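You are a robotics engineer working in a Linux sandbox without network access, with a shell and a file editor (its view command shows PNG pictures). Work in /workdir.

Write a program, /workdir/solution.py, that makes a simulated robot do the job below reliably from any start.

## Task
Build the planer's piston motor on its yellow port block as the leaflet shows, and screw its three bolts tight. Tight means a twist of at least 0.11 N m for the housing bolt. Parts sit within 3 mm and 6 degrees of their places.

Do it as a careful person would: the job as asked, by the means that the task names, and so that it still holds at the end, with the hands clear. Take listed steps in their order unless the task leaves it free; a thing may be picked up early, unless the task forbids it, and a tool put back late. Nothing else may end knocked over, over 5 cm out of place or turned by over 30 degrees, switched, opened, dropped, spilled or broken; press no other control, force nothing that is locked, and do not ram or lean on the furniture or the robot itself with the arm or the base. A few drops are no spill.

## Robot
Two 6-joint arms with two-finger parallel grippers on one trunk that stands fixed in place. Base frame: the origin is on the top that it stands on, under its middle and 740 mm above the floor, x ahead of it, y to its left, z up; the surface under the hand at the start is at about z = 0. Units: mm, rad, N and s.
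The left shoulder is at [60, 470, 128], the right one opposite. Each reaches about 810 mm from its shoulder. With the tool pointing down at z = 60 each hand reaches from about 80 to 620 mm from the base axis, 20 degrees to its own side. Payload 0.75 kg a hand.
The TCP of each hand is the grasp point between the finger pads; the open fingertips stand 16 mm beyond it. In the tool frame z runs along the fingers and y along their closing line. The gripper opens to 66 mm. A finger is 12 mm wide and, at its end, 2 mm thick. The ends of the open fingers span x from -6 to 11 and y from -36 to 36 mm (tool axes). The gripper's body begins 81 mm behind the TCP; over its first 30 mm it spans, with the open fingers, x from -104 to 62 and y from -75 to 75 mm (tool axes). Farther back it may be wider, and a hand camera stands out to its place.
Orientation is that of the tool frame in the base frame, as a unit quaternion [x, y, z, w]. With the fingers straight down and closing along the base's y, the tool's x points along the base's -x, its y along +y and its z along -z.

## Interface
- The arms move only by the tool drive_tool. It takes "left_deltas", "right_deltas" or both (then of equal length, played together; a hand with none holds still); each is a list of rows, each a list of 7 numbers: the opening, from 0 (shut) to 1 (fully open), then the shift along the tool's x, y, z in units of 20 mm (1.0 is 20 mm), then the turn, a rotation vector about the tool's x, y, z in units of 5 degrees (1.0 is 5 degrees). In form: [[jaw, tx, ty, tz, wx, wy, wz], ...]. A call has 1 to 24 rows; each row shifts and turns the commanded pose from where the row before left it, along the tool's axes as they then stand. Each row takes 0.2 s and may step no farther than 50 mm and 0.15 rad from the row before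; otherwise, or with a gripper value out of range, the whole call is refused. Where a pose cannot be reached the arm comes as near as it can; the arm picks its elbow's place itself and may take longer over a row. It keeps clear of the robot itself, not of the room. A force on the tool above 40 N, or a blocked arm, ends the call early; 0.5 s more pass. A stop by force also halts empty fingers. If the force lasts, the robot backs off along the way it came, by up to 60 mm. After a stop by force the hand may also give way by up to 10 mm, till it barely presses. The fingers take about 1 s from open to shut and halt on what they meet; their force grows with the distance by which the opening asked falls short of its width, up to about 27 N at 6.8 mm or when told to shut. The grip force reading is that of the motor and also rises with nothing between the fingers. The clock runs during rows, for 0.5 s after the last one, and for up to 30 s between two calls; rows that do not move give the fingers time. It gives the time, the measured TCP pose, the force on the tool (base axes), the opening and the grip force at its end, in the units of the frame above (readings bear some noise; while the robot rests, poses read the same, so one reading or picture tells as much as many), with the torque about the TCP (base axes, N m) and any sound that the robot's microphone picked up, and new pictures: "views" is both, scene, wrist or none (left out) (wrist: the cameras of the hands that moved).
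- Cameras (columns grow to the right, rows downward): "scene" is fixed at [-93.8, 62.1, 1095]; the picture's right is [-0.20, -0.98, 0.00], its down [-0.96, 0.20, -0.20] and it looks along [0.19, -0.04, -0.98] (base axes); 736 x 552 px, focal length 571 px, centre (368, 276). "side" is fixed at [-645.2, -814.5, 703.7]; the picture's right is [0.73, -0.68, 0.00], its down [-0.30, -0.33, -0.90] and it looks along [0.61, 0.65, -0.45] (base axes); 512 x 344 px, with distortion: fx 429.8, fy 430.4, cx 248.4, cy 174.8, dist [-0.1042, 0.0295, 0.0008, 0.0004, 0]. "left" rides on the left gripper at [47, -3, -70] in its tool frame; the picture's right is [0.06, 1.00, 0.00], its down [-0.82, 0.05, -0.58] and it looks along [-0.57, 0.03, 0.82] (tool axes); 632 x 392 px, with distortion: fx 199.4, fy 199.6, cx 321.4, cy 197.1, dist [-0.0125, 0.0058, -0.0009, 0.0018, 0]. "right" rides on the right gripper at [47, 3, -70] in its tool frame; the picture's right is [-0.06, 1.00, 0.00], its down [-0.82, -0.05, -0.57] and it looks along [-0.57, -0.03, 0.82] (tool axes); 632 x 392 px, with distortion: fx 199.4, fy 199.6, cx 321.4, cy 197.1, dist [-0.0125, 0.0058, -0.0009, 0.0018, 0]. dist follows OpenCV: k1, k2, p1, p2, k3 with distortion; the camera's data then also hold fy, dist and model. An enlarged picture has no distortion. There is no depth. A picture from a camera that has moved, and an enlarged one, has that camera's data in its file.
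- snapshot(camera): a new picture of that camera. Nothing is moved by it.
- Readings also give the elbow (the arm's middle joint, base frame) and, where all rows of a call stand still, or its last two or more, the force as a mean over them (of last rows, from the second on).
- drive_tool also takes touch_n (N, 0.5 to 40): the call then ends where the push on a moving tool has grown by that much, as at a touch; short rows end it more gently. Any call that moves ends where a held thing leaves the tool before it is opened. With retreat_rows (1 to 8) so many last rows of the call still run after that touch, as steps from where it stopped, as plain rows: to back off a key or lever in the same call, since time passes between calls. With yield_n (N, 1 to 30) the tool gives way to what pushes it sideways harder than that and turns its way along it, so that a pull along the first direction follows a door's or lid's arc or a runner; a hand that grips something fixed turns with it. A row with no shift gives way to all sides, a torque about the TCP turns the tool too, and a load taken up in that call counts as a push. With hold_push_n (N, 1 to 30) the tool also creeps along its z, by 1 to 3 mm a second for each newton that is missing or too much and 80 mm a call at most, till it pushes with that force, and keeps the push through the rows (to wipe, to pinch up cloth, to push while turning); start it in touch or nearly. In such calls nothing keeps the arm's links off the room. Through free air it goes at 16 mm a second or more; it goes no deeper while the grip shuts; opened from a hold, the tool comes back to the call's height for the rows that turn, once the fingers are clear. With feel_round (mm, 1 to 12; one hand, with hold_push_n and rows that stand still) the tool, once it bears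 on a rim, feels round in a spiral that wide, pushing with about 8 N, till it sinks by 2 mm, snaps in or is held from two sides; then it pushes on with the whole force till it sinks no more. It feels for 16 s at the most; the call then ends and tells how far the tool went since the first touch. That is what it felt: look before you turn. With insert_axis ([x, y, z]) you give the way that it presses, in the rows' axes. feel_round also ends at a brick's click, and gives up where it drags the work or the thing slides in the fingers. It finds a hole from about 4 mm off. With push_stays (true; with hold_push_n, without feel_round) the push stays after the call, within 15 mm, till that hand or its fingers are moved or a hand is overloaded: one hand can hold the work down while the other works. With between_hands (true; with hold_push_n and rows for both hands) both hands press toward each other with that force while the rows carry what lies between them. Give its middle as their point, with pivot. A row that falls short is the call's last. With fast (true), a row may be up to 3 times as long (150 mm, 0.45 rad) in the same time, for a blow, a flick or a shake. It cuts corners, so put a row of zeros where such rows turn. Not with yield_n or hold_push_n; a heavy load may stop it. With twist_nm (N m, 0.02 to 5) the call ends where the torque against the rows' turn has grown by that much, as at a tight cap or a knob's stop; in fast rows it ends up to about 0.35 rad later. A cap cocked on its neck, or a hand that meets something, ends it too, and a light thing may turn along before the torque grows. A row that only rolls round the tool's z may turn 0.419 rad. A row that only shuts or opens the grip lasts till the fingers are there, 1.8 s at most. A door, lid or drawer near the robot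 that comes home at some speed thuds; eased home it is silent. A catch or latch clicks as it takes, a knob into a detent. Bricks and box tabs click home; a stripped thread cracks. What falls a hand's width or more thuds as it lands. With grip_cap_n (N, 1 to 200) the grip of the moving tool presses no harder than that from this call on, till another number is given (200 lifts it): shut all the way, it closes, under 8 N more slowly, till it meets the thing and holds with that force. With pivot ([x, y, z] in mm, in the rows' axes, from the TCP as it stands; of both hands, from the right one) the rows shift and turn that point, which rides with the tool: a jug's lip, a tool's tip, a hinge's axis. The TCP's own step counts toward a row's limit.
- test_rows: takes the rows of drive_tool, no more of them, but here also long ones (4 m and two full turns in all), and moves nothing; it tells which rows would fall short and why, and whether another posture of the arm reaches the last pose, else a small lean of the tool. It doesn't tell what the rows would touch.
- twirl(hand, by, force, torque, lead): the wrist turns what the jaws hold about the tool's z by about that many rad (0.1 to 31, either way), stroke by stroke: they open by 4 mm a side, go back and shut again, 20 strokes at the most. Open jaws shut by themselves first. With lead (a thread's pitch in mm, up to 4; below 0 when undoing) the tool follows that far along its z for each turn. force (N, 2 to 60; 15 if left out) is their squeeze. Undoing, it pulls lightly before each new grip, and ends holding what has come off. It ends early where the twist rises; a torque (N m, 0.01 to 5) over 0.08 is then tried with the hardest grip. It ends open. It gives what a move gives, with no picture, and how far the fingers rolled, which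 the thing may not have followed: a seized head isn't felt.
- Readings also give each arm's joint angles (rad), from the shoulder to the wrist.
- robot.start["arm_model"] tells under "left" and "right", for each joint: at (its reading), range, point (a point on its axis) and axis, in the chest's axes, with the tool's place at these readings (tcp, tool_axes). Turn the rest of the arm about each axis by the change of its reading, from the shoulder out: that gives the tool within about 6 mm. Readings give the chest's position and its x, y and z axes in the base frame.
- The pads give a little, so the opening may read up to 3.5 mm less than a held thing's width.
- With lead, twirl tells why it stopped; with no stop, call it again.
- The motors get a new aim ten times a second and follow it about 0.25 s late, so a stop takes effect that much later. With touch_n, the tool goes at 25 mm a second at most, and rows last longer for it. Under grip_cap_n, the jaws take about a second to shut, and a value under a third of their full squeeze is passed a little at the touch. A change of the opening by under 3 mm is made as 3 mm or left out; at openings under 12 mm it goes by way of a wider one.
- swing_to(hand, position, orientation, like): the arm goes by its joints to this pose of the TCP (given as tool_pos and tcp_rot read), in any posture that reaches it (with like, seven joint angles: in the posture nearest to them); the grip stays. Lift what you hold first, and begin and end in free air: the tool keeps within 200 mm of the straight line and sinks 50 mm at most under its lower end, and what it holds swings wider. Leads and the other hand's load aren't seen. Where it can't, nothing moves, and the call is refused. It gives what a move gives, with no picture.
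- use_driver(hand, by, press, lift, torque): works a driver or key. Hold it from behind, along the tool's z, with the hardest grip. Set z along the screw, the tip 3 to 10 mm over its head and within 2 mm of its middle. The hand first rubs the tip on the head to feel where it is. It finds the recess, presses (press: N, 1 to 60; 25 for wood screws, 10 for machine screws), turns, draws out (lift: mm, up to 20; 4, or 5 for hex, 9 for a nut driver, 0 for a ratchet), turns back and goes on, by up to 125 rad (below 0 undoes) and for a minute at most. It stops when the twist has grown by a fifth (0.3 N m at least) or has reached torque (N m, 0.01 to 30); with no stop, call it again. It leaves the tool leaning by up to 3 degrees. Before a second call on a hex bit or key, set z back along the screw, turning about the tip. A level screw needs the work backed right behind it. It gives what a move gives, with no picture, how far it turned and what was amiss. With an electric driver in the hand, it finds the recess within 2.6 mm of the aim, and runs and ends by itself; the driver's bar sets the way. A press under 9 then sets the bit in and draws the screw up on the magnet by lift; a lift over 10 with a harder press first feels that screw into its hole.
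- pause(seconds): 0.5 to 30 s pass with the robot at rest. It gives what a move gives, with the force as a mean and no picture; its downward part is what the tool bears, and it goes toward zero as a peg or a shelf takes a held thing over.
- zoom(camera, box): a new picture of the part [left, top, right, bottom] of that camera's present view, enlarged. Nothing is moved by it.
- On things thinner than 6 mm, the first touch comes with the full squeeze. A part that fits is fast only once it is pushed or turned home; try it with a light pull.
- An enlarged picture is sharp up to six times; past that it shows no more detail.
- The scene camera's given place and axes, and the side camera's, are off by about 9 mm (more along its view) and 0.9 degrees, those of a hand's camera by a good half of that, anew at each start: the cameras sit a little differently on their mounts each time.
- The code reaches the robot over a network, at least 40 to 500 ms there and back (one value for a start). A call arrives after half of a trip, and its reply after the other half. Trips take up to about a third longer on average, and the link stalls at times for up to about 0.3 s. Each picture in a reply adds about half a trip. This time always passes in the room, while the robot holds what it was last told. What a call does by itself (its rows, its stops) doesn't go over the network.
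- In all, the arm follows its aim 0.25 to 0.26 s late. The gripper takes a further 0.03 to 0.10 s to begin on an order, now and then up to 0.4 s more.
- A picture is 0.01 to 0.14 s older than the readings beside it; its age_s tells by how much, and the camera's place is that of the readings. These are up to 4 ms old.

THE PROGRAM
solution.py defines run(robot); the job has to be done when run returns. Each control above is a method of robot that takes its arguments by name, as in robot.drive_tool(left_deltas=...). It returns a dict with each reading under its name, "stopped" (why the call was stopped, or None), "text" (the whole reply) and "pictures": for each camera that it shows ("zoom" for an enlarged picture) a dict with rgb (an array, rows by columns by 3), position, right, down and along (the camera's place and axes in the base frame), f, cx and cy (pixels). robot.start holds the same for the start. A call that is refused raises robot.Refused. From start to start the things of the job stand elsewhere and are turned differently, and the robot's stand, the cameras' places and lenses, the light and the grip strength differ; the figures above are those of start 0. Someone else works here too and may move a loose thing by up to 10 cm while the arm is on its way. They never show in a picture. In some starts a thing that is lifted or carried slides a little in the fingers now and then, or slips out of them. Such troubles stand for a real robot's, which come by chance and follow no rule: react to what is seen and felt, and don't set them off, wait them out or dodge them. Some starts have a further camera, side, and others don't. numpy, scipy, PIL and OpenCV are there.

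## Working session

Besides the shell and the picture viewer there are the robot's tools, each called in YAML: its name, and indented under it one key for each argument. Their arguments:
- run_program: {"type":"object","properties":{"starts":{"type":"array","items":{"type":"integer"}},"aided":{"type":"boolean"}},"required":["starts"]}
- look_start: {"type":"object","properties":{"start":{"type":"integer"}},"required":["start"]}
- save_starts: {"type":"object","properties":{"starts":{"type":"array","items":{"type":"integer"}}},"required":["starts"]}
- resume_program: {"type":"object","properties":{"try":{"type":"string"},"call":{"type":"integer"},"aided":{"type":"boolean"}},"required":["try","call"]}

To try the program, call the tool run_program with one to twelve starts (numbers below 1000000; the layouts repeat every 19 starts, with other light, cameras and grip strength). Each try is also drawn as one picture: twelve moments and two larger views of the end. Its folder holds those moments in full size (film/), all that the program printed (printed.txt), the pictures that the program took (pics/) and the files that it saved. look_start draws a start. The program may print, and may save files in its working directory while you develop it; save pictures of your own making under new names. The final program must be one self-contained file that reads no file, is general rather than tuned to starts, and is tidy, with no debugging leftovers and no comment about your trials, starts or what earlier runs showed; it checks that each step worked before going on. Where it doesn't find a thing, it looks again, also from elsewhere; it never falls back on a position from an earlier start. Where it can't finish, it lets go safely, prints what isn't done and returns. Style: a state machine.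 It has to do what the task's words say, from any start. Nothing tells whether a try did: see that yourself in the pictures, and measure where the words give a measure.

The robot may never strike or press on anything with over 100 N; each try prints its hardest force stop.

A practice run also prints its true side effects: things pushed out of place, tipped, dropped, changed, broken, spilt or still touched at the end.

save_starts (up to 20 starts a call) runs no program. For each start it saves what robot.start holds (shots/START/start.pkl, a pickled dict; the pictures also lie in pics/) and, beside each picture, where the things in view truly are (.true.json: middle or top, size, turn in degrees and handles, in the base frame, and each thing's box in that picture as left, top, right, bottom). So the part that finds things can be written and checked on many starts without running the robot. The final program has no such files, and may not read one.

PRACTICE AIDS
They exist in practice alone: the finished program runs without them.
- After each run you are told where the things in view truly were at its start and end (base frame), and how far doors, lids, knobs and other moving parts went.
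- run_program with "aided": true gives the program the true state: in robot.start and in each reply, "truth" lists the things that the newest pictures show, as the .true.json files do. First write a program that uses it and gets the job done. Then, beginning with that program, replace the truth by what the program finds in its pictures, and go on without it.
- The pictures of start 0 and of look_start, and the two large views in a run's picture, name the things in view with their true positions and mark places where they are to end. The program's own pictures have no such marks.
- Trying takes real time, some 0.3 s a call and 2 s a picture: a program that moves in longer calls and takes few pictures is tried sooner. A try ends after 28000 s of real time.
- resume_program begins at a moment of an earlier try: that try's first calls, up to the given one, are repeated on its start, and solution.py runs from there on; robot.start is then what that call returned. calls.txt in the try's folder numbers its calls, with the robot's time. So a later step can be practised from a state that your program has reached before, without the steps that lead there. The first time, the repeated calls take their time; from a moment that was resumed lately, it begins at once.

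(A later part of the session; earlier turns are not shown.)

```bash
cd /workdir; cat src/40_arm.py src/50_sight.py
```

```text
# ------------------------------------------------------------------------------------------ arms

JOINTS = [0, 1, 3, 4, 5, 6]
STIFFNESS = np.array([100, 240, 220, 30, 40, 10]) * 1000.0


class Chain:
    """The kinematics of an arm's six joints in the base frame."""

    def __init__(self, start, side):
        model = start["arm_model"][side]
        chest = pose(start["chest position"], np.array(start["chest axes"]).T)
        axes = np.array(model["axis"])[JOINTS] @ chest[:3, :3].T
        self.axes = axes / np.linalg.norm(axes, axis=1, keepdims=True)
        self.points = apply(chest, np.array(model["point"])[JOINTS])
        self.zero = np.array(model["at"])[JOINTS]
        self.low, self.high = np.array(model["range"])[JOINTS].T
        self.tool = chest @ pose(model["tcp"], Rotation.from_matrix(np.array(model["tool_axes"]).T).as_matrix())

    def forward(self, joints):
        """The tool's pose and its twist for a unit turn of each joint."""
        T, axes, points = np.eye(4), [], []
        for axis, point, angle in zip(self.axes, self.points, joints - self.zero):
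            axes.append(T[:3, :3] @ axis)
            points.append(apply(T, point))
            R = rot(axis * angle)
            T = T @ pose(point - R @ point, R)
        T = T @ self.tool
        return T, np.c_[np.cross(axes, T[:3, 3] - points), axes].T

    def inverse(self, target, joints):
        for _ in range(60):
            T, J = self.forward(joints)
            step = np.linalg.solve(J, twist_between(T, target))
            if np.abs(step).max() < 1e-6 and joints[2] > 0.15:
                return np.r_[joints[:5], wrap(joints[5])]
            joints = joints + step * min(1.0, 0.2 / np.abs(step).max())
        raise Trouble("a pose is out of reach")


class Friction:
    """A joint rests anywhere within `play` of its aim plus `sag`. Both grow with the arm's reach.

    Each joint has four terms: sag, play and their growth. They are learnt while the arm moves.
    """

    TERMS = np.array([[0, 20, 5, 0, 1, 0], [2.5, 17.5, 7.5, 2.5, 3, 3], [0, 5.5, 0, 0, 0, 0], [0, 3.1, 0, 0, 0, 0]]).T / 1000
    SPREADS = np.array([[2, 7, 4, 2, 3, 2], [1, 4, 2, 1, 1, 1], [0.5, 2, 1, 0.5, 0.5, 0.5], [0, 1, 0.5, 0, 0, 0]]).T / 1000
    DRIFT = np.array([0.4, 1, 0.8, 0.5, 0.7, 0.4]) / 1000
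    NOISE = np.array([1.5, 3, 4, 2.5, 3.5, 2.5]) / 1000

    def __init__(self):
        self.terms, self.P = self.TERMS.copy(), np.array([np.diag(row ** 2) for row in self.SPREADS])

    def band(self, reach):
        """The joints' sag and play."""
        sag, play = (self.terms[:, :2] + self.terms[:, 2:] * (reach - 400) / 100).T
        return sag, np.maximum(play, 0.001)

    def learn(self, reach, heading, miss):
        for joint in np.flatnonzero(heading):
            self.P[joint, 0, 0] += self.DRIFT[joint] ** 2 + (0.15 * miss[joint]) ** 2
            self.P[joint, 1, 1] += (0.05 * miss[joint]) ** 2
            slope = np.kron([1, (reach - 400) / 100], [1, -heading[joint]])
            shared = self.P[joint] @ slope
            gain = shared / (slope @ shared + self.NOISE[joint] ** 2)
            self.terms[joint] += gain * np.clip(miss[joint], -4 * self.NOISE[joint], 4 * self.NOISE[joint])
            self.P[joint] -= np.outer(gain, shared)


class Arm:
    """An arm with its gripper and camera.

    `joints` are the joint readings, `offsets` what the true angles differ from them, and `aim`
    what the motors were last told. The arm is `adrift` while that aim is not known exactly.
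    """

    def __init__(self, robot, side, estimate):
        self.robot, self.name, self.estimate = robot, side, estimate
        self.chain = Chain(robot.start, side)
        self.offsets = np.zeros(6)
        self.friction = Friction()
        self.joints = self.aim = np.array(robot.start[side + "_joint angles"])[JOINTS]
        self.adrift, self.jaw = True, 1.0
        self.load, self.grip, self.held_width = None, None, 0.0
        self.lens = View(robot.start["pictures"][side])
        self.mount = inv(self.chain.tool) @ self.lens.given
        estimate.reset(self, np.eye(6) * 0.035 ** 2)
        self.take_reading(robot.start)

    def nudge(self, step):
        self.offsets = self.offsets + step

    def tool(self, joints=None):
        """Where the tool truly is, at the present readings or at the given ones."""
        return self.chain.forward((self.joints if joints is None else joints) + self.offsets)[0]

    def riding(self, T):
        """The pose of a frame that is fixed to the tool, and how it changes with the joints."""
        tool, J = self.chain.forward(self.joints + self.offsets)
        return tool @ T, carried(tool[:3, :3] @ T[:3, 3]) @ J

    def as_camera(self):
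        return self.riding(self.mount)

    def take_reading(self, reply):
        """Merges the coarse joint readings with the finer reading of the tool's position."""
        coarse = np.array(reply[self.name + "_joint angles"])[JOINTS]
        T, J = self.chain.forward(coarse)
        gap = reply[self.name + "_tool_pos"] - T[:3, 3]
        joints = coarse + J[:3].T @ np.linalg.solve(J[:3] @ J[:3].T + np.eye(3) * 120.0 ** 2, gap)
        self.estimate.loosen(self, np.eye(6) * (0.0003 ** 2 + 0.008 ** 2 * ((joints - self.joints) ** 2).sum()))
        self.joints, self.width = joints, reply[self.name + "_grip_width"]
        self.twist = reply[self.name + "_ft_torque"][2]

    def drive(self, aims):
        """Plays a list of joint aims. Raises Trouble where the robot stops the move."""
        rows, here = [], self.chain.forward(self.aim)[0]
        for aim in aims:
            there = self.chain.forward(aim)[0]
            twist = twist_between(here, there)
            count = int(max(np.linalg.norm(twist[:3]) / 48, np.linalg.norm(twist[3:]) / 0.14)) + 1
            for _ in range(count):
                step = twist.reshape(2, 3) @ here[:3, :3] / count
                rows.append([self.jaw, *(step[0] / 20).tolist(), *(step[1] / (5 * DEG)).tolist()])
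                here = moved(here, twist / count)
        stop = self.play(rows, aims[-1])
        if stop:
            raise Trouble(stop)

    def play(self, rows, aim, **options):
        """Sends rows that end at `aim`. Tells why the robot stopped them, if it did."""
        for first in range(0, len(rows), 24):
            reply = self.robot.drive_tool(**{self.name + "_deltas": rows[first:first + 24]}, **options)
            self.take_reading(reply)
            if reply["stopped"]:
                self.aim, self.adrift = self.joints, True
                return reply["stopped"]
        self.aim = aim
        return None

    def roll(self, angle, pace, **options):
        """Turns the last joint alone, `pace` rad a row. Tells why the robot stopped it, if it did."""
        count = int(abs(angle) / pace) + 1
        rows = [[self.jaw, 0, 0, 0, 0, 0, angle / count / (5 * DEG)]] * count
        return self.play(rows, self.aim + angle * np.eye(6)[5], **options)

    def reach(self, joints):
        return np.linalg.norm(self.chain.forward(joints)[0][:2, 3] - self.chain.points[0, :2])

    def band(self, joints):
        """The joints' sag and play in a posture, with the load's weight."""
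        sag, play = self.friction.band(self.reach(joints))
        give = -self.chain.forward(joints)[1][2] * (WEIGHTS.get(self.load.shape, 0) if self.load else 0) / STIFFNESS
        return sag + give, play + 0.3 * np.abs(give)

    def follow(self, path, free=True):
        """Leads the joints along a path of readings, then eases the aims so that nothing creeps on."""
        heading = np.sign(path[-1] - self.joints) * (np.abs(path[-1] - self.joints) > 2e-4)
        moving, aims, here = heading != 0, [], self.joints
        for joints in path:
            sag, play = self.band(joints)
            heading = np.where(moving & (np.abs(joints - here) > 2e-4), np.sign(joints - here), heading)
            if not aims:
                aims.append(np.where(moving, here - sag + 0.8 * heading * play, self.aim))
            aims.append(np.where(moving, joints - sag + heading * play, self.aim))
            here = joints
        self.drive(aims + [aims[-1]] * 2 + [aims[-1] - heading * play])
        if free and not self.adrift:
            self.friction.learn(self.reach(here), heading, self.joints - here)
            self.adrift = np.linalg.norm(self.tool()[:3, 3] - self.tool(here)[:3, 3]) > 12

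    def joints_for(self, target):
        return self.chain.inverse(target, self.joints + self.offsets) - self.offsets

    def strain(self, target):
        """How awkward the posture at a tool pose is. It is very great where the arm cannot take it."""
        try:
            joints = self.joints_for(target)
        except (Trouble, np.linalg.LinAlgError):
            return 1e6
        margins = np.r_[joints - self.chain.low, self.chain.high - joints, joints[2] - 0.2, joints[4] - 0.35]
        return 2 * (joints[3] ** 2 + joints[5] ** 2) + 1000 * (np.minimum(margins - 0.3, 0) ** 2).sum()

    def line(self, start, goal, pace):
        """A path of readings that takes the tool straight from `start` to `goal`, `pace` mm a row."""
        ends = [self.chain.forward(joints)[0][:3, 3] for joints in (start, goal)]
        count = int(max(np.linalg.norm(ends[1] - ends[0]) / pace, np.abs(goal - start).max() / 0.11)) + 1
        path = []
        for share in np.arange(1, count + 1) / count:
            joints = start + share * (goal - start)
            T = pose(ends[0] + share * (ends[1] - ends[0]), self.chain.forward(joints)[0][:3, :3])
            path.append(self.chain.inverse(T, joints))
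        return path

    def move(self, *targets, pace=35.0, free=True):
        path = [self.joints]
        for target in targets:
            path += self.line(path[-1], self.chain.inverse(target, path[-1] + self.offsets) - self.offsets, pace)
        self.follow(path[1:], free)

    def trim(self, target, point, slack):
        """Takes out a small error with as few joints as will do, since the large ones stick most.

        `slack` is what may remain: the shifts of `point` (in the tool frame), then the tool's turns.
        """
        tool, J = self.chain.forward(self.joints + self.offsets)
        scale = carried(tool[:3, :3] @ point) / np.array(slack)[:, None]
        error, J = scale @ twist_between(tool, target), scale @ J
        if np.abs(error).max() < 1:
            return True
        for joints in ([3, 4, 5], [0, 3, 4, 5], [2, 3, 4, 5], [1, 3, 4, 5], [0, 2, 3, 4, 5], list(range(6))):
            step = np.zeros(6)
            step[joints] = np.linalg.lstsq(J[:, joints], error, rcond=None)[0]
            if np.abs(error - J @ step).max() < 0.7:
                break
        self.follow([self.joints + step * (np.abs(J * step).max(axis=0) > 0.3)])
        return False

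    def steer(self, target, point, slack):
        return any(self.trim(target, point, slack) for _ in range(7))

    def push(self, force):
        """Presses with a force (base axes) on what the tool touches."""
        J = self.chain.forward(self.joints + self.offsets)[1]
        give = J[:3].T @ force / STIFFNESS
        sag, play = self.band(self.joints)
        self.drive([self.joints - sag + give + np.clip(give / 0.004, -1, 1) * play] * 3)

    def relax(self):
        self.drive([self.joints - self.band(self.joints)[0]])

    def settle(self, target):
        """Swings to a pose in free air, which leaves the robot's own aim known again."""
        joints = self.joints_for(target)
        aim = joints - self.band(joints)[0]
        T = self.chain.forward(aim)[0]
        self.take_reading(self.robot.swing_to(
            hand=self.name, position=T[:3, 3].tolist(), like=np.insert(aim, 2, 0).tolist(),
            orientation=Rotation.from_matrix(T[:3, :3]).as_quat().tolist()))
        self.aim, self.adrift = aim, False

    def holds(self):
        """Whether the fingers still have their load between them."""
        return self.load is not None and abs(self.width - self.held_width) < 3

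    def set_jaw(self, width):
        self.jaw = float(np.clip(width / OPENING, 0, 1))
        self.drive([self.aim])

    def bearing(self, point):
        """The direction from the shoulder to a point: the heading at which the wrist is not rolled."""
        dx, dy = np.asarray(point)[:2] - self.chain.points[0, :2]
        return np.arctan2(dy, dx)


# ---------------------------------------------------------------------------------------- sight

SEEN = 0.25


class Sight:
    """Takes pictures and keeps the estimate of where the things and the hands are."""

    def __init__(self, robot):
        self.robot, self.estimate, self.things = robot, Estimate(), []
        self.scene = SceneCamera(robot, self.estimate)
        self.arms = [Arm(robot, side, self.estimate) for side in ("left", "right")]

    def picture(self, eye, points=None, most=3.5):
        """A new view, enlarged as far as still shows all the points."""
        size = np.array(eye.lens.mask.shape[::-1], float)
        half, middle = size / 2, size / 2
        if points is not None:
            pixels = np.clip(eye.lens.project(apply(inv(eye.as_camera()[0]), points)), 0, size)
            half = half * max((np.ptp(pixels, axis=0) / size).max(), 1 / most)
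            middle = np.clip((pixels.min(axis=0) + pixels.max(axis=0)) / 2, half, size - half)
        box = np.round(np.r_[middle - half, middle + half]).astype(int).tolist()
        view = View(self.robot.zoom(camera=eye.name, box=box)["pictures"]["zoom"])
        if eye is not self.scene:
            Fingers(eye.width).mask(view, eye.mount)
        return view

    def calibrate(self, arm):
        """Finds where the hand's camera sits, from the edges of the fingers. Tells whether it did."""
        view, fingers, nominal = self.picture(arm), Fingers(arm.width), inv(arm.mount)
        view.mask[:] = 0
        lever = carried(nominal[:3, 3])
        doubt = lever @ np.diag(np.square([4, 4, 5, 0.007, 0.007, 0.007])) @ lever.T
        fits = []
        for depth in np.arange(-12, 13, 3):
            T = pose((0, 0, depth)) @ nominal
            T[:3, 3] = shift_search(view, *visible_edges(view, fingers, T), 30) @ T[:3, 3]
            fits.append(fit_edges(view, fingers, T, nominal, doubt, (), 3))
        fit = max(fits, key=lambda fit: fit.support)
        if fit.support > 0.55:
            arm.mount = inv(fit.T)
        return fit.support > 0.55

    def expect(self, thing, T, shift, rise=0.3, lean=0.002, turn=0.03):
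        """Notes that a thing rests near T, within about so many mm and rad."""
        thing.place, thing.holder = T, None
        lever = carried(T[:3, :3] @ -thing.shape.middle * np.sin(tilt_of(T)))
        doubt = np.diag(np.square([shift, shift, rise, 0, 0, 0])) + spread(T, [0, 0, 0, lean, lean, turn])
        self.estimate.reset(thing, lever @ doubt @ lever.T)
        if thing not in self.things:
            self.things.append(thing)

    def forget(self, *things):
        self.things = [thing for thing in self.things if thing not in things]

    def screens(self, eye, thing):
        """What may hide part of a thing from a camera, as `visible_edges` takes it."""
        back = inv(eye.as_camera()[0])

        def cone(thing):
            middle, size = apply(back, thing.middle), np.hypot(thing.shape.radius, thing.shape.height / 2)
            return middle / np.linalg.norm(middle), np.arcsin(min(1, size / np.linalg.norm(middle)))

        def overlaps(a, b):
            return np.arccos(np.clip(a[0] @ b[0], -1, 1)) < a[1] + b[1]
        frame = pose(rotation=back[:3, :3]) @ pose(-thing.pose[:3, 3])
        return [(other.shape, frame @ other.pose) for other in self.things
                if other is not thing and overlaps(cone(other), cone(thing))]

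    def match(self, eye, view, thing):
        T, doubt, _ = self.estimate.sighting(eye, thing)
        return locate(view, thing.shape, T, doubt, self.screens(eye, thing))

    def observe(self, eye, view, thing):
        """Fits a thing in a view and takes the fit into the estimate. Tells whether it was seen."""
        fit = self.match(eye, view, thing)
        if fit.merit > SEEN:
            self.estimate.update(eye, thing, fit)
        return fit.merit > SEEN

    def look(self, arm, things, focus=(), margin=10.0):
        """One picture from a hand: checks its load and places the things. Gives those that it shows."""
        focus = list(focus) + ([arm.load] if arm.load else [])
        view = self.picture(arm, np.vstack([thing.corners(margin) for thing in focus]))
        if arm.load:
            self.check_grip(arm, view)
        return [thing for thing in things if self.observe(arm, view, thing)]

    def spot(self, arm, thing, margin, marks=()):
        """Places a thing that has to be in view, with the help of the marks round it."""
        if thing not in self.look(arm, [*marks, thing], [thing], margin):
            raise Trouble("the %s is not where it should be" % thing.shape.name)

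    def check_grip(self, arm, view):
        """Measures how the load sits in the fingers, where it may have slid."""
        T = inv(arm.mount) @ arm.grip
        axes = np.kron(np.eye(2), arm.mount[:3, :3].T) @ carried(arm.grip[:3, 3] - [0, 0, TIP - 4])
        screens = self.screens(arm, arm.load)
        fit, slid = (locate(view, arm.load.shape, T, axes @ np.diag(np.square(sigmas)) @ axes.T, screens)
                     for sigmas in ([1, 0.5, 1.5, 0.008, 0.02, 0.03], [3, 0.5, 4, 0.008, 0.08, 0.06]))
        if slid.support > fit.support + 0.06:
            fit = slid
        if fit.support < 0.15 or not arm.holds():
            raise Trouble("the %s is not seen in the fingers" % arm.load.shape.name)
        arm.grip = arm.mount @ fit.T

    def tile(self, eye, area, margin):
        """A view of an area (x0, y0, x1, y1), together with that area."""
        x0, y0, x1, y1 = np.add(area, [-margin, -margin, margin, margin])
        return self.picture(eye, [(x, y, z) for x in (x0, x1) for y in (y0, y1) for z in (0, 50)], 6), area

    def candidates(self, eye, tiles, shape, floors, tilts=(0,), count=4):
        """Searches views, each in its own area, for a shape. Gives (fit, first guess) pairs, best first."""
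        camera, found = eye.as_camera()[0], []
        places = [(score, T, view) for view, area in tiles
                  for score, T in plan_search(view, camera, shape, floors, tilts, area, 2 * count)
                  if not self.occupied(T, shape)]
        for _, T, view in sorted(places, key=lambda place: -place[0])[:count]:
            seen, lever = inv(camera) @ T, carried(camera[:3, :3].T @ T[:3, :3] @ -shape.middle)
            ray, lean = seen[:3, 3] / np.linalg.norm(seen[:3, 3]), 0.12 if any(tilts) else 0.015
            doubt = spread(seen, [2, 2, 2, lean, lean, 1 if tilt_of(T) > 0.1 else 0.03])
            doubt[:3, :3] += 10 ** 2 * np.outer(ray, ray)
            fit = locate(view, shape, seen, lever @ doubt @ lever.T)
            if fit.support > 0.3 and self.is_kind(view, shape, fit.T):
                found.append((fit, T))
        return sorted(found, key=lambda entry: -entry[0].support)

    def occupied(self, T, shape):
        """Whether a known thing is where this one would be."""
        middle, depth = apply(T, [shape.middle]), min(shape.radius, shape.height / 2)
        return any(gaps[0] < 0.3 * min(shape.radius, 30) and middle[0, 2] - depth + 3.5 < top
                   for gaps, top in self.obstacles(middle))

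    def obstacles(self, points, but=None):
        """For each solid in the room, how far the points lie beside it, and the height of its top."""
        return [(solid.gaps(apply(inv(thing.pose), points)), thing.pose[2, 3] + solid.top)
                for thing in self.things if thing is not but for solid in thing.shape.solids]

    def is_kind(self, view, shape, T):
        """Whether the view shows that shape at T, and not another part with the same round outline."""
        if shape not in DISCS:
            return True
        supports = {}
        for rival, face in DISCS.items():
            place = T @ upright(z=DISCS[shape] - face)
            supports[rival] = locate(view, rival, place, spread(place, [0.7, 0.7, 3, 0.01, 0.01, 2])).support
        return shape is next(rival for rival in DISCS if supports[rival] > 0.85 * max(supports.values()))
```

```bash
cd /workdir; cat src/60_hands.py src/70_fitting.py
```

```text
# ------------------------------------------------------------------------------------- handling

# For each part: the height of the fingertips above its foot, its width there, and the tool's lean.
GRIPS = {VALVE: (-1.0, 59, 0), BARREL: (24.0, 60, 0), GUIDE: (1.0, 28.5, 0), RETAINER: (-2.0, 60, 0),
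         PISTON: (41.0, 13.5, 0), SHAFT: (90.0, 16, 0), THRUST: (-1.5, 59, 0),
         HOUSING: (83.0, 31, 9 * DEG), BOLT: (93.2, 13, 12 * DEG)}
# For a rod that has fallen over: where along it the fingers take it from the side, and its width there.
SIDE_GRIPS = {PISTON: (45.0, 13.5), SHAFT: (88.0, 16), BOLT: (64.0, 7.8)}
PAD = 1.5
TIPS = UP * TIP
CRUISE = 125.0
BENCH = (-20, -400, 450, 400)


def hand_points(width):
    """Points on the outside of a gripper, its camera and its wrist, in the tool frame."""
    fingers = [(x, sign * (width / 2 + out), TIP - back) for back in range(0, 61, 6) for sign in (-1, 1)
               for x in np.linspace(-3 - 0.35 * back, 8 + 0.2 * back, 4) for out in (0.1 * back, 2 + 0.55 * back)]
    body = [(x, y, z) for x in np.linspace(-104, 62, 9) for y in np.linspace(-75, 75, 9) for z in (-81, -111)]
    camera = [(x, y, -55) for x in (35, 55, 78) for y in (-25, -8, 8, 25)]
    wrist = [(x, y, z) for x, y in ring(42, 10) for z in (-150, -195, -240)]
    return np.array(fingers + body + camera + wrist)


def split(area, size):
    """An area (x0, y0, x1, y1), cut into pieces no larger than `size`."""
    xs, ys = (np.linspace(area[i], area[i + 2], int((area[i + 2] - area[i]) / size) + 2) for i in (0, 1))
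    return [(x0, y0, x1, y1) for x0, x1 in zip(xs, xs[1:]) for y0, y1 in zip(ys, ys[1:])]


class Hold:
    """A way to take a part: where on its axis, how far the tips reach past that, and the tool's attitude."""

    def __init__(self, thing, station, past, width, heading, lean, awkwardness=0.0):
        self.thing, self.station, self.past, self.width = thing, station, past, width
        self.heading, self.lean, self.awkwardness = heading, lean, awkwardness

    def tool(self, above=0.0):
        point = apply(self.thing.pose, UP * self.station)
        point[2] = max(point[2], 1.0) + above
        return pointing_down(point, self.heading, self.lean) @ pose((-PAD, 0, self.past - TIP))


def holds(thing, headings):
    """The ways to take a thing: at one of the headings if it stands, else in line with its tilt."""
    (station, width, lean), tilt = GRIPS[thing.shape], tilt_of(thing.pose)
    if tilt < 12 * DEG:
        return [Hold(thing, station, 0, width, heading, lean) for heading in headings]
    ways, uphill = [], np.arctan2(thing.pose[1, 2], thing.pose[0, 2])
    for heading, sign in ((uphill, 1), (uphill + np.pi, -1)):
        for lean in np.arange(-33, 34, 11) * DEG:
            slant = lean + sign * tilt
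            awkwardness = 25 * abs(slant) + 20 * (slant < -0.2)
            if abs(slant) < 22 * DEG:
                ways.append(Hold(thing, station, 0, width, heading, lean, awkwardness))
            elif thing.shape in SIDE_GRIPS and 48 * DEG < abs(slant) < 96 * DEG:
                side, side_width = SIDE_GRIPS[thing.shape]
                ways.append(Hold(thing, side, 4.5 - 3 * abs(lean), side_width, heading, lean, awkwardness))
    return ways


class Hands(Sight):
    """Moves the hands among the things, looks for parts and takes hold of them."""

    def __init__(self, robot):
        super().__init__(robot)
        self.arm, self.block = self.arms[0], Thing(BLOCK)

    def frontier(self, height, thing=None):
        """How far ahead the air is free at a height. The leaflet leans back behind the work."""
        feet = [other.middle[0] + min(other.shape.radius, 60) for other in (self.block, thing) if other in self.things]
        return max(feet, default=BENCH[2] - 150) + 25 + 0.55 * height

    def crowding(self, tool, width, thing):
        """How much a hand at a thing lacks of room from all else. The fingertips may come close above things."""
        local = hand_points(width)
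        points = apply(tool, local)
        heights = points[:, 2] + np.clip(8 - (TIP - local[:, 2]) / 4, 0, 8)
        rooms = [heights, self.frontier(points[:, 2], thing) - points[:, 0], np.hypot(*points[:, :2].T) - 30]
        rooms += [np.maximum(gaps, heights - top) for gaps, top in self.obstacles(points, thing)]
        return sum(max(0, 10 - room.min()) ** 2 for room in rooms) / 2

    def headroom(self, arm, tool):
        """The least height at which a tool pose, with the arm's load, is well above everything."""
        points = hand_points(arm.width)
        if arm.load:
            skin = arm.load.shape.skin
            points = np.r_[points, apply(arm.grip, np.r_[skin, skin[::3] * [0.3, 0.3, 1]])]
        points = apply(tool, points)
        lifts = [top + 15 - points[gaps < 22, 2].min() for gaps, top in self.obstacles(points, arm.load)
                 if gaps.min() < 22]
        return tool[2, 3] + max(0, CRUISE - points[:, 2].min(), *lifts)

    def travel(self, arm, target):
        """Carries the tool over everything on its way, and down to the target."""
        if arm.adrift:
            arm.settle(raised(arm.tool(), 8))
        poses = [arm.tool(joints) for joints in [arm.joints] + arm.line(arm.joints, arm.joints_for(target), 25)]
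        needs = np.array([self.headroom(arm, T) for T in poses])
        heights = np.minimum(np.maximum.accumulate(needs), np.maximum.accumulate(needs[::-1])[::-1])
        arm.move(*[raised(T, height - T[2, 3]) for T, height in zip(poses, heights)], target)

    def hover(self, arm, point, height, turn=0.0, back=0.0):
        """Faces a point from a height and from `back` short of it, as nearly as the hand comfortably can."""
        heading, shoulder = arm.bearing(point) + turn, arm.chain.points[0, :2]
        place = point[:2] - ring(back, 1, heading)[0]
        place[0] = min(place[0], self.frontier(height) - 75)
        place *= max(1, 150 / np.linalg.norm(place))
        place = shoulder + ring(np.clip(distance_across(place, shoulder), 160, 495), 1, arm.bearing(place))[0]
        self.travel(arm, pointing_down((*place, height), heading))

    def park(self, arm):
        self.hover(arm, arm.chain.points[0] + [290, 0, 0], 240)

    def call_arm(self, point):
        """Makes the arm on that point's side the working one, with the other out of its way."""
        arm = min(self.arms, key=lambda arm: distance_across(arm.chain.points[0], point))
        if arm is not self.arm:
            self.park(self.arm)
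            self.arm = arm
        return arm

    def confirm(self, thing, guesses):
        """Tries guesses at a thing's pose, all at one place, from two sides. Gives (merit, pose) pairs."""
        shape, merits = thing.shape, np.zeros(len(guesses))
        middle, guesses = apply(guesses[0], shape.middle), list(guesses)
        arm = self.call_arm(middle)
        arm.jaw = 1.0
        for turn in (1.1, -1.1):
            self.forget(thing)
            self.hover(arm, middle, max(middle[2] + 90 + shape.radius, CRUISE + 20), turn, 30)
            view = self.picture(arm, np.vstack([shape.box(T, 25) for T in guesses]))
            for index, T in enumerate(guesses):
                self.expect(thing, T, 3, 4, 0.08, 0.5)
                fit = self.match(arm, view, thing)
                guesses[index] = arm.as_camera()[0] @ fit.T
                merits[index] += fit.merit / 2
        self.forget(thing)
        return list(zip(merits, guesses))

    def comb(self, thing, area, floors, turn):
        """Searches an area for a thing, standing or fallen, and tries the likeliest places from close by."""
        shape, middle = thing.shape, np.reshape(area, (2, 2)).mean(axis=0)
        tilts = DEG * np.array([0, 25, 50, 72, 90, 108] if shape in RODS else [0, 20] if shape in GRIPS else [0])
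        arm = self.call_arm(middle)
        arm.jaw = 1.0
        self.hover(arm, middle, 235, turn, 35)
        tiles = [self.tile(arm, area, shape.radius)]
        guesses = [arm.as_camera()[0] @ fit.T for fit, _ in self.candidates(arm, tiles, shape, floors, tilts, 8)]
        guesses += [T @ pose(2 * shape.middle, DOWN) for T in guesses if tilt_of(T) > 55 * DEG]
        trials = []
        for _ in range(3):
            gaps = [distance_across(apply(T, shape.middle), apply(guesses[0], shape.middle)) for T in guesses]
            if guesses and max((merit for merit, _ in trials), default=0) < 0.5:
                trials += self.confirm(thing, [T for T, gap in zip(guesses, gaps) if gap < 30])
                trials = [trial for trial in trials if not self.occupied(trial[1], shape)]
                guesses = [T for T, gap in zip(guesses, gaps) if gap >= 30]
        return trials

    def seek(self, thing, floors, guess=None):
        """Looks for a thing with the hands' cameras: at a guess, round that, then twice all over the bench."""
        areas, trials = split(BENCH, 165), []
        self.forget(thing)
        if guess is not None:
            near = apply(guess, thing.shape.middle)[:2]
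            areas.sort(key=lambda area: distance_across(np.reshape(area, (2, 2)).mean(axis=0), near))
            areas.insert(0, (*(near - 100), *(near + 100)))
            trials = self.confirm(thing, [guess])
        searches = [(area, turn) for turn in (0, 1.3) for area in areas]
        for least in [0.5] + [0.36] * len(searches):
            merit, T = max(trials, key=lambda trial: trial[0], default=(0, None))
            if merit > least:
                return self.expect(thing, T, 2, 2, 0.03, 0.1)
            if searches:
                area, turn = searches.pop(0)
                trials += self.comb(thing, area, floors, turn)
        raise Lost("the %s is nowhere to be seen" % thing.shape.name)

    def pinch(self, arm, target, width, turn_slack=0.02):
        """Shuts the fingers at a pose. Where they meet something too wide, or nothing, tries higher or lower."""
        opening = arm.jaw * OPENING
        for _ in range(3):
            arm.steer(target, TIPS, [0.8, 0.8, 1.1, 0.012, 0.012, turn_slack])
            arm.set_jaw(0)
            excess = arm.width - width + 1
            if abs(excess) < 2.4:
                return
            arm.set_jaw(opening)
            target = raised(target, 1.5 * np.sign(excess))
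        raise Trouble("the fingers missed")

    def grasp(self, arm, thing, headings):
        """Takes hold of a thing in the way that leaves the hand most room."""
        opening = min(OPENING, GRIPS[thing.shape][1] + 12)
        hold = min(holds(thing, headings), default=None, key=lambda hold: hold.awkwardness
                   + self.crowding(hold.tool(), opening, thing) + arm.strain(hold.tool()))
        if hold is None:
            raise Trouble("the %s cannot be taken as it lies" % thing.shape.name)
        tips = apply(hold.tool(), TIPS)[2]
        depth = apply(thing.pose, thing.shape.skin)[:, 2].max() - tips
        arm.jaw = opening / OPENING
        self.travel(arm, hold.tool(max(depth + 45, CRUISE - tips)))
        self.spot(arm, thing, 35, [thing.rack] if thing.rack else [])
        arm.move(hold.tool(depth + 9), pace=15)
        self.spot(arm, thing, 12)
        arm.steer(hold.tool(depth + 4), TIPS, [1, 1, 2.5, 0.015, 0.015, 0.02])
        arm.move(hold.tool(1), pace=8)
        self.spot(arm, thing, 10)
        self.pinch(arm, hold.tool(), hold.width)
        grip = inv(arm.tool()) @ thing.pose
        squaring = rot(np.cross(grip[:3, 2], grip[:3, 2] * [1, 0, 1]))
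        arm.grip = pose(grip[:3, 3] * [1, 0, 1], squaring @ grip[:3, :3])
        arm.load, arm.held_width, thing.holder = thing, arm.width, arm

    def let_go(self, arm, T):
        """Opens the fingers, expects the load to come to rest at T, and draws the hand off."""
        thing = arm.load
        arm.relax()
        arm.set_jaw(GRIPS[thing.shape][1] + 9)
        arm.load = None
        self.expect(thing, T, 0.8, 2.5, 0.015, 0.4 if thing.shape is BOLT else 0.04)
        depth = apply(T, thing.shape.skin)[:, 2].max() - apply(arm.tool(), TIPS)[2]
        arm.move(raised(arm.tool(), max(depth, 5) + 30), pace=8, free=False)


# -------------------------------------------------------------------------------------- fitting

SHIFTS = np.c_[np.r_[np.zeros((3, 2)), ring(0.9, 5), ring(1.6, 6)], np.zeros(14)]
TURNS = np.c_[np.zeros((14, 2)), DEG * np.array([0, 4, -4, 8, -8, 12, -12, 16, -16, 20, 2, -2, 6, -6])]
TIGHT = 0.16
PITCH = 1.25


class Level:
    """A point on a thing that the foot of a part has to pass, or to end at.

    `tries` lists the shifts and turns with which to try again where the part is held up there.
    """

    def __init__(self, thing, z, at=AXIS, tries=SHIFTS):
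        self.thing, self.point, self.tries = thing, np.array([*at, z], float), tries

    def position(self):
        return apply(self.thing.pose, self.point)


class Step:
    """A part, the narrow places on its way, its seat, and the things to steer by.

    The part ends turned like the thing that bears its seat. It is led until its foot is `end` above
    the seat, but the fingertips stay `tips` above it.
    """

    def __init__(self, part, gates, seat, marks, tips=-50.0, end=-3.0):
        self.part, self.gates, self.seat, self.marks = part, gates, seat, marks
        self.tips, self.end = tips, end
        self.origin, self.pickup, self.troubles = None, None, 0

    def place(self):
        return upright(*self.seat.position(), yaw_of(self.seat.thing.pose))


class Fitter(Hands):
    """Leads held parts through narrow places to their seats, and drives the bolts."""

    def watch(self, step):
        """Looks at the held part and at the things to steer by, which may have been nudged."""
        for mark in step.marks[1:]:
            turn = 0.04 if mark.shape is ROTOR else 0.005
            self.estimate.loosen(mark, np.diag(np.square([0.1, 0.1, 0.03, 0.001, 0.001, turn])))
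        if not self.look(self.arm, step.marks, step.marks[1:]):
            raise Trouble("the place for the %s is not seen" % step.part.shape.name)

    def over(self, step, level, height, shift=(0, 0, 0)):
        """The tool's pose that holds the part upright, with its foot `height` above a level."""
        foot = level.position() + [*shift[:2], height]
        return upright(*foot, yaw_of(step.place()) + shift[2]) @ inv(self.arm.grip)

    def height(self, step, level):
        return step.part.pose[2, 3] - level.position()[2]

    def lowest(self, step, level):
        """How low the foot may be led, as a height above a level: a little past the seat, if the fingers allow."""
        fingers = hand_points(self.arm.width)
        tips = apply(inv(self.arm.grip), fingers[fingers[:, 2] > 0])[:, 2].min()
        return step.seat.position()[2] - level.position()[2] + max(step.end, step.tips + 0.5 - tips)

    def best_turn(self, step):
        """Of the turns at which the held part looks the same, the one that suits the hand best, as (cost, turn)."""
        arm, place = self.arm, step.place()
        seat, start = raised(place, self.lowest(step, step.seat)), pose(step.gates[0].position() + 30 * UP, place[:3, :3])

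        def cost(turn):
            hand = inv(arm.grip @ upright(yaw=turn))
            return self.crowding(seat @ hand, arm.width + 9, arm.load) + arm.strain(seat @ hand) + arm.strain(start @ hand)
        return min((cost(turn), turn) for turn in np.arange(0, 6.28, arm.load.shape.period or 10 * DEG))

    def sink(self, step, level, height, shift):
        """Lowers the part in short stages, so that it never presses hard where it is held up."""
        start = self.height(step, level)
        for stage in np.linspace(start, height, int(abs(start - height) / 14) + 2)[1:]:
            self.arm.move(self.over(step, level, stage, shift), pace=5, free=False)
            if self.height(step, level) > stage + 6:
                raise Trouble("the %s is held up" % step.part.shape.name)

    def enter(self, step, gate, turn):
        """Lowers the part through a gate; where it is held up, lifts it and aims anew. Gives the turn that did it."""
        arm = self.arm
        slack = [0.6, 0.6, 1.5, 0.012, 0.012, 0.012 if step.part.shape.period else 0.03]
        for shift in gate.tries + turn:
            arm.steer(self.over(step, gate, 2.5, shift), arm.grip[:3, 3], slack)
            self.watch(step)
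            arm.steer(self.over(step, gate, 2.5, shift), arm.grip[:3, 3], slack)
            arm.move(self.over(step, gate, max(-6.5, self.lowest(step, gate)), shift), pace=3, free=False)
            if self.height(step, gate) < -2.8 or self.height(step, step.seat) < 2:
                return shift * UP
            arm.move(raised(arm.tool(), 4), free=False)
        raise Trouble("the %s does not go in" % step.part.shape.name)

    def insert(self, step):
        """Carries the part through its gates and down to its seat, or to where it is let slide onto it."""
        turn = np.zeros(3)
        self.travel(self.arm, self.over(step, step.gates[0], 20))
        self.watch(step)
        self.arm.move(self.over(step, step.gates[0], 4), pace=8)
        for gate in step.gates:
            if self.height(step, gate) > 6:
                self.sink(step, gate, 3, turn)
            turn = self.enter(step, gate, turn)
        end = self.lowest(step, step.seat)
        self.sink(step, step.seat, end, turn)
        if end < 3:
            self.watch(step)
            if self.height(step, step.seat) > max(end, 0) + 2.8:
                raise Trouble("the %s does not reach its seat" % step.part.shape.name)

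    def square_up(self, step, rotor):
        """Turns the rotor back by the held shaft, where seeking the splines has dragged it round."""
        for _ in range(4):
            error = wrap(yaw_of(rotor.pose) - yaw_of(self.block.pose), ROTOR.period)
            if abs(error) < 2 * DEG:
                return
            self.arm.move(step.part.pose @ upright(yaw=-error) @ inv(self.arm.grip), free=False)
            self.watch(step)

    def is_seated(self, step):
        error, shape = twist_between(step.place(), step.part.pose), step.part.shape
        turn = wrap(error[5], shape.period) if shape.period and shape is not BOLT else 0
        return max(np.hypot(*error[:2]), abs(error[2])) < 2.8 and max(tilt_of(step.part.pose), abs(turn)) < 5 * DEG

    def on_head(self, bolt, above):
        """The tool's pose over a bolt's head, square to its flats, with the wrist rolled far back."""
        heading = self.arm.bearing(bolt.middle) + 2.2
        heading += wrap(yaw_of(bolt.pose) + 30 * DEG - heading, BOLT.period)
        return pointing_down(apply(bolt.pose, UP * GRIPS[BOLT][0]) + UP * (TIP + above), heading)

    def stroke(self, step):
        """Turns a bolt as far as the wrist goes. Tells whether it stopped and then bore the full twist."""
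        arm, bolt = self.arm, step.part
        arm.move(self.on_head(bolt, 11), pace=5)
        self.spot(arm, bolt, 10, step.marks)
        arm.steer(self.on_head(bolt, 10), TIPS, [1, 1, 2, 0.012, 0.012, 0.06])
        arm.move(self.on_head(bolt, 0.5), pace=5)
        self.pinch(arm, self.on_head(bolt, 0), GRIPS[BOLT][1], 0.06)
        arm.push(-4 * UP)
        start, twists = arm.joints[5], []
        stopped = arm.roll(2.6 - start, 0.25, twist_nm=TIGHT)
        turned = arm.joints[5] - start
        if stopped:
            twists = [arm.twist for _ in range(3) if not arm.roll(0.07, 0.1)]
        bolt.place = bolt.place @ upright(z=-PITCH * turned / (2 * np.pi), yaw=-turned)
        self.estimate.loosen(bolt, np.diag(np.square([0.2, 0.2, 0.7, 0, 0, 0.1])))
        arm.relax()
        arm.set_jaw(23)
        arm.move(raised(arm.tool(), 12), pace=6, free=False)
        if arm.adrift:
            arm.settle(raised(arm.tool(), 10))
        return len(twists) == 3 and np.median(twists) > TIGHT
```

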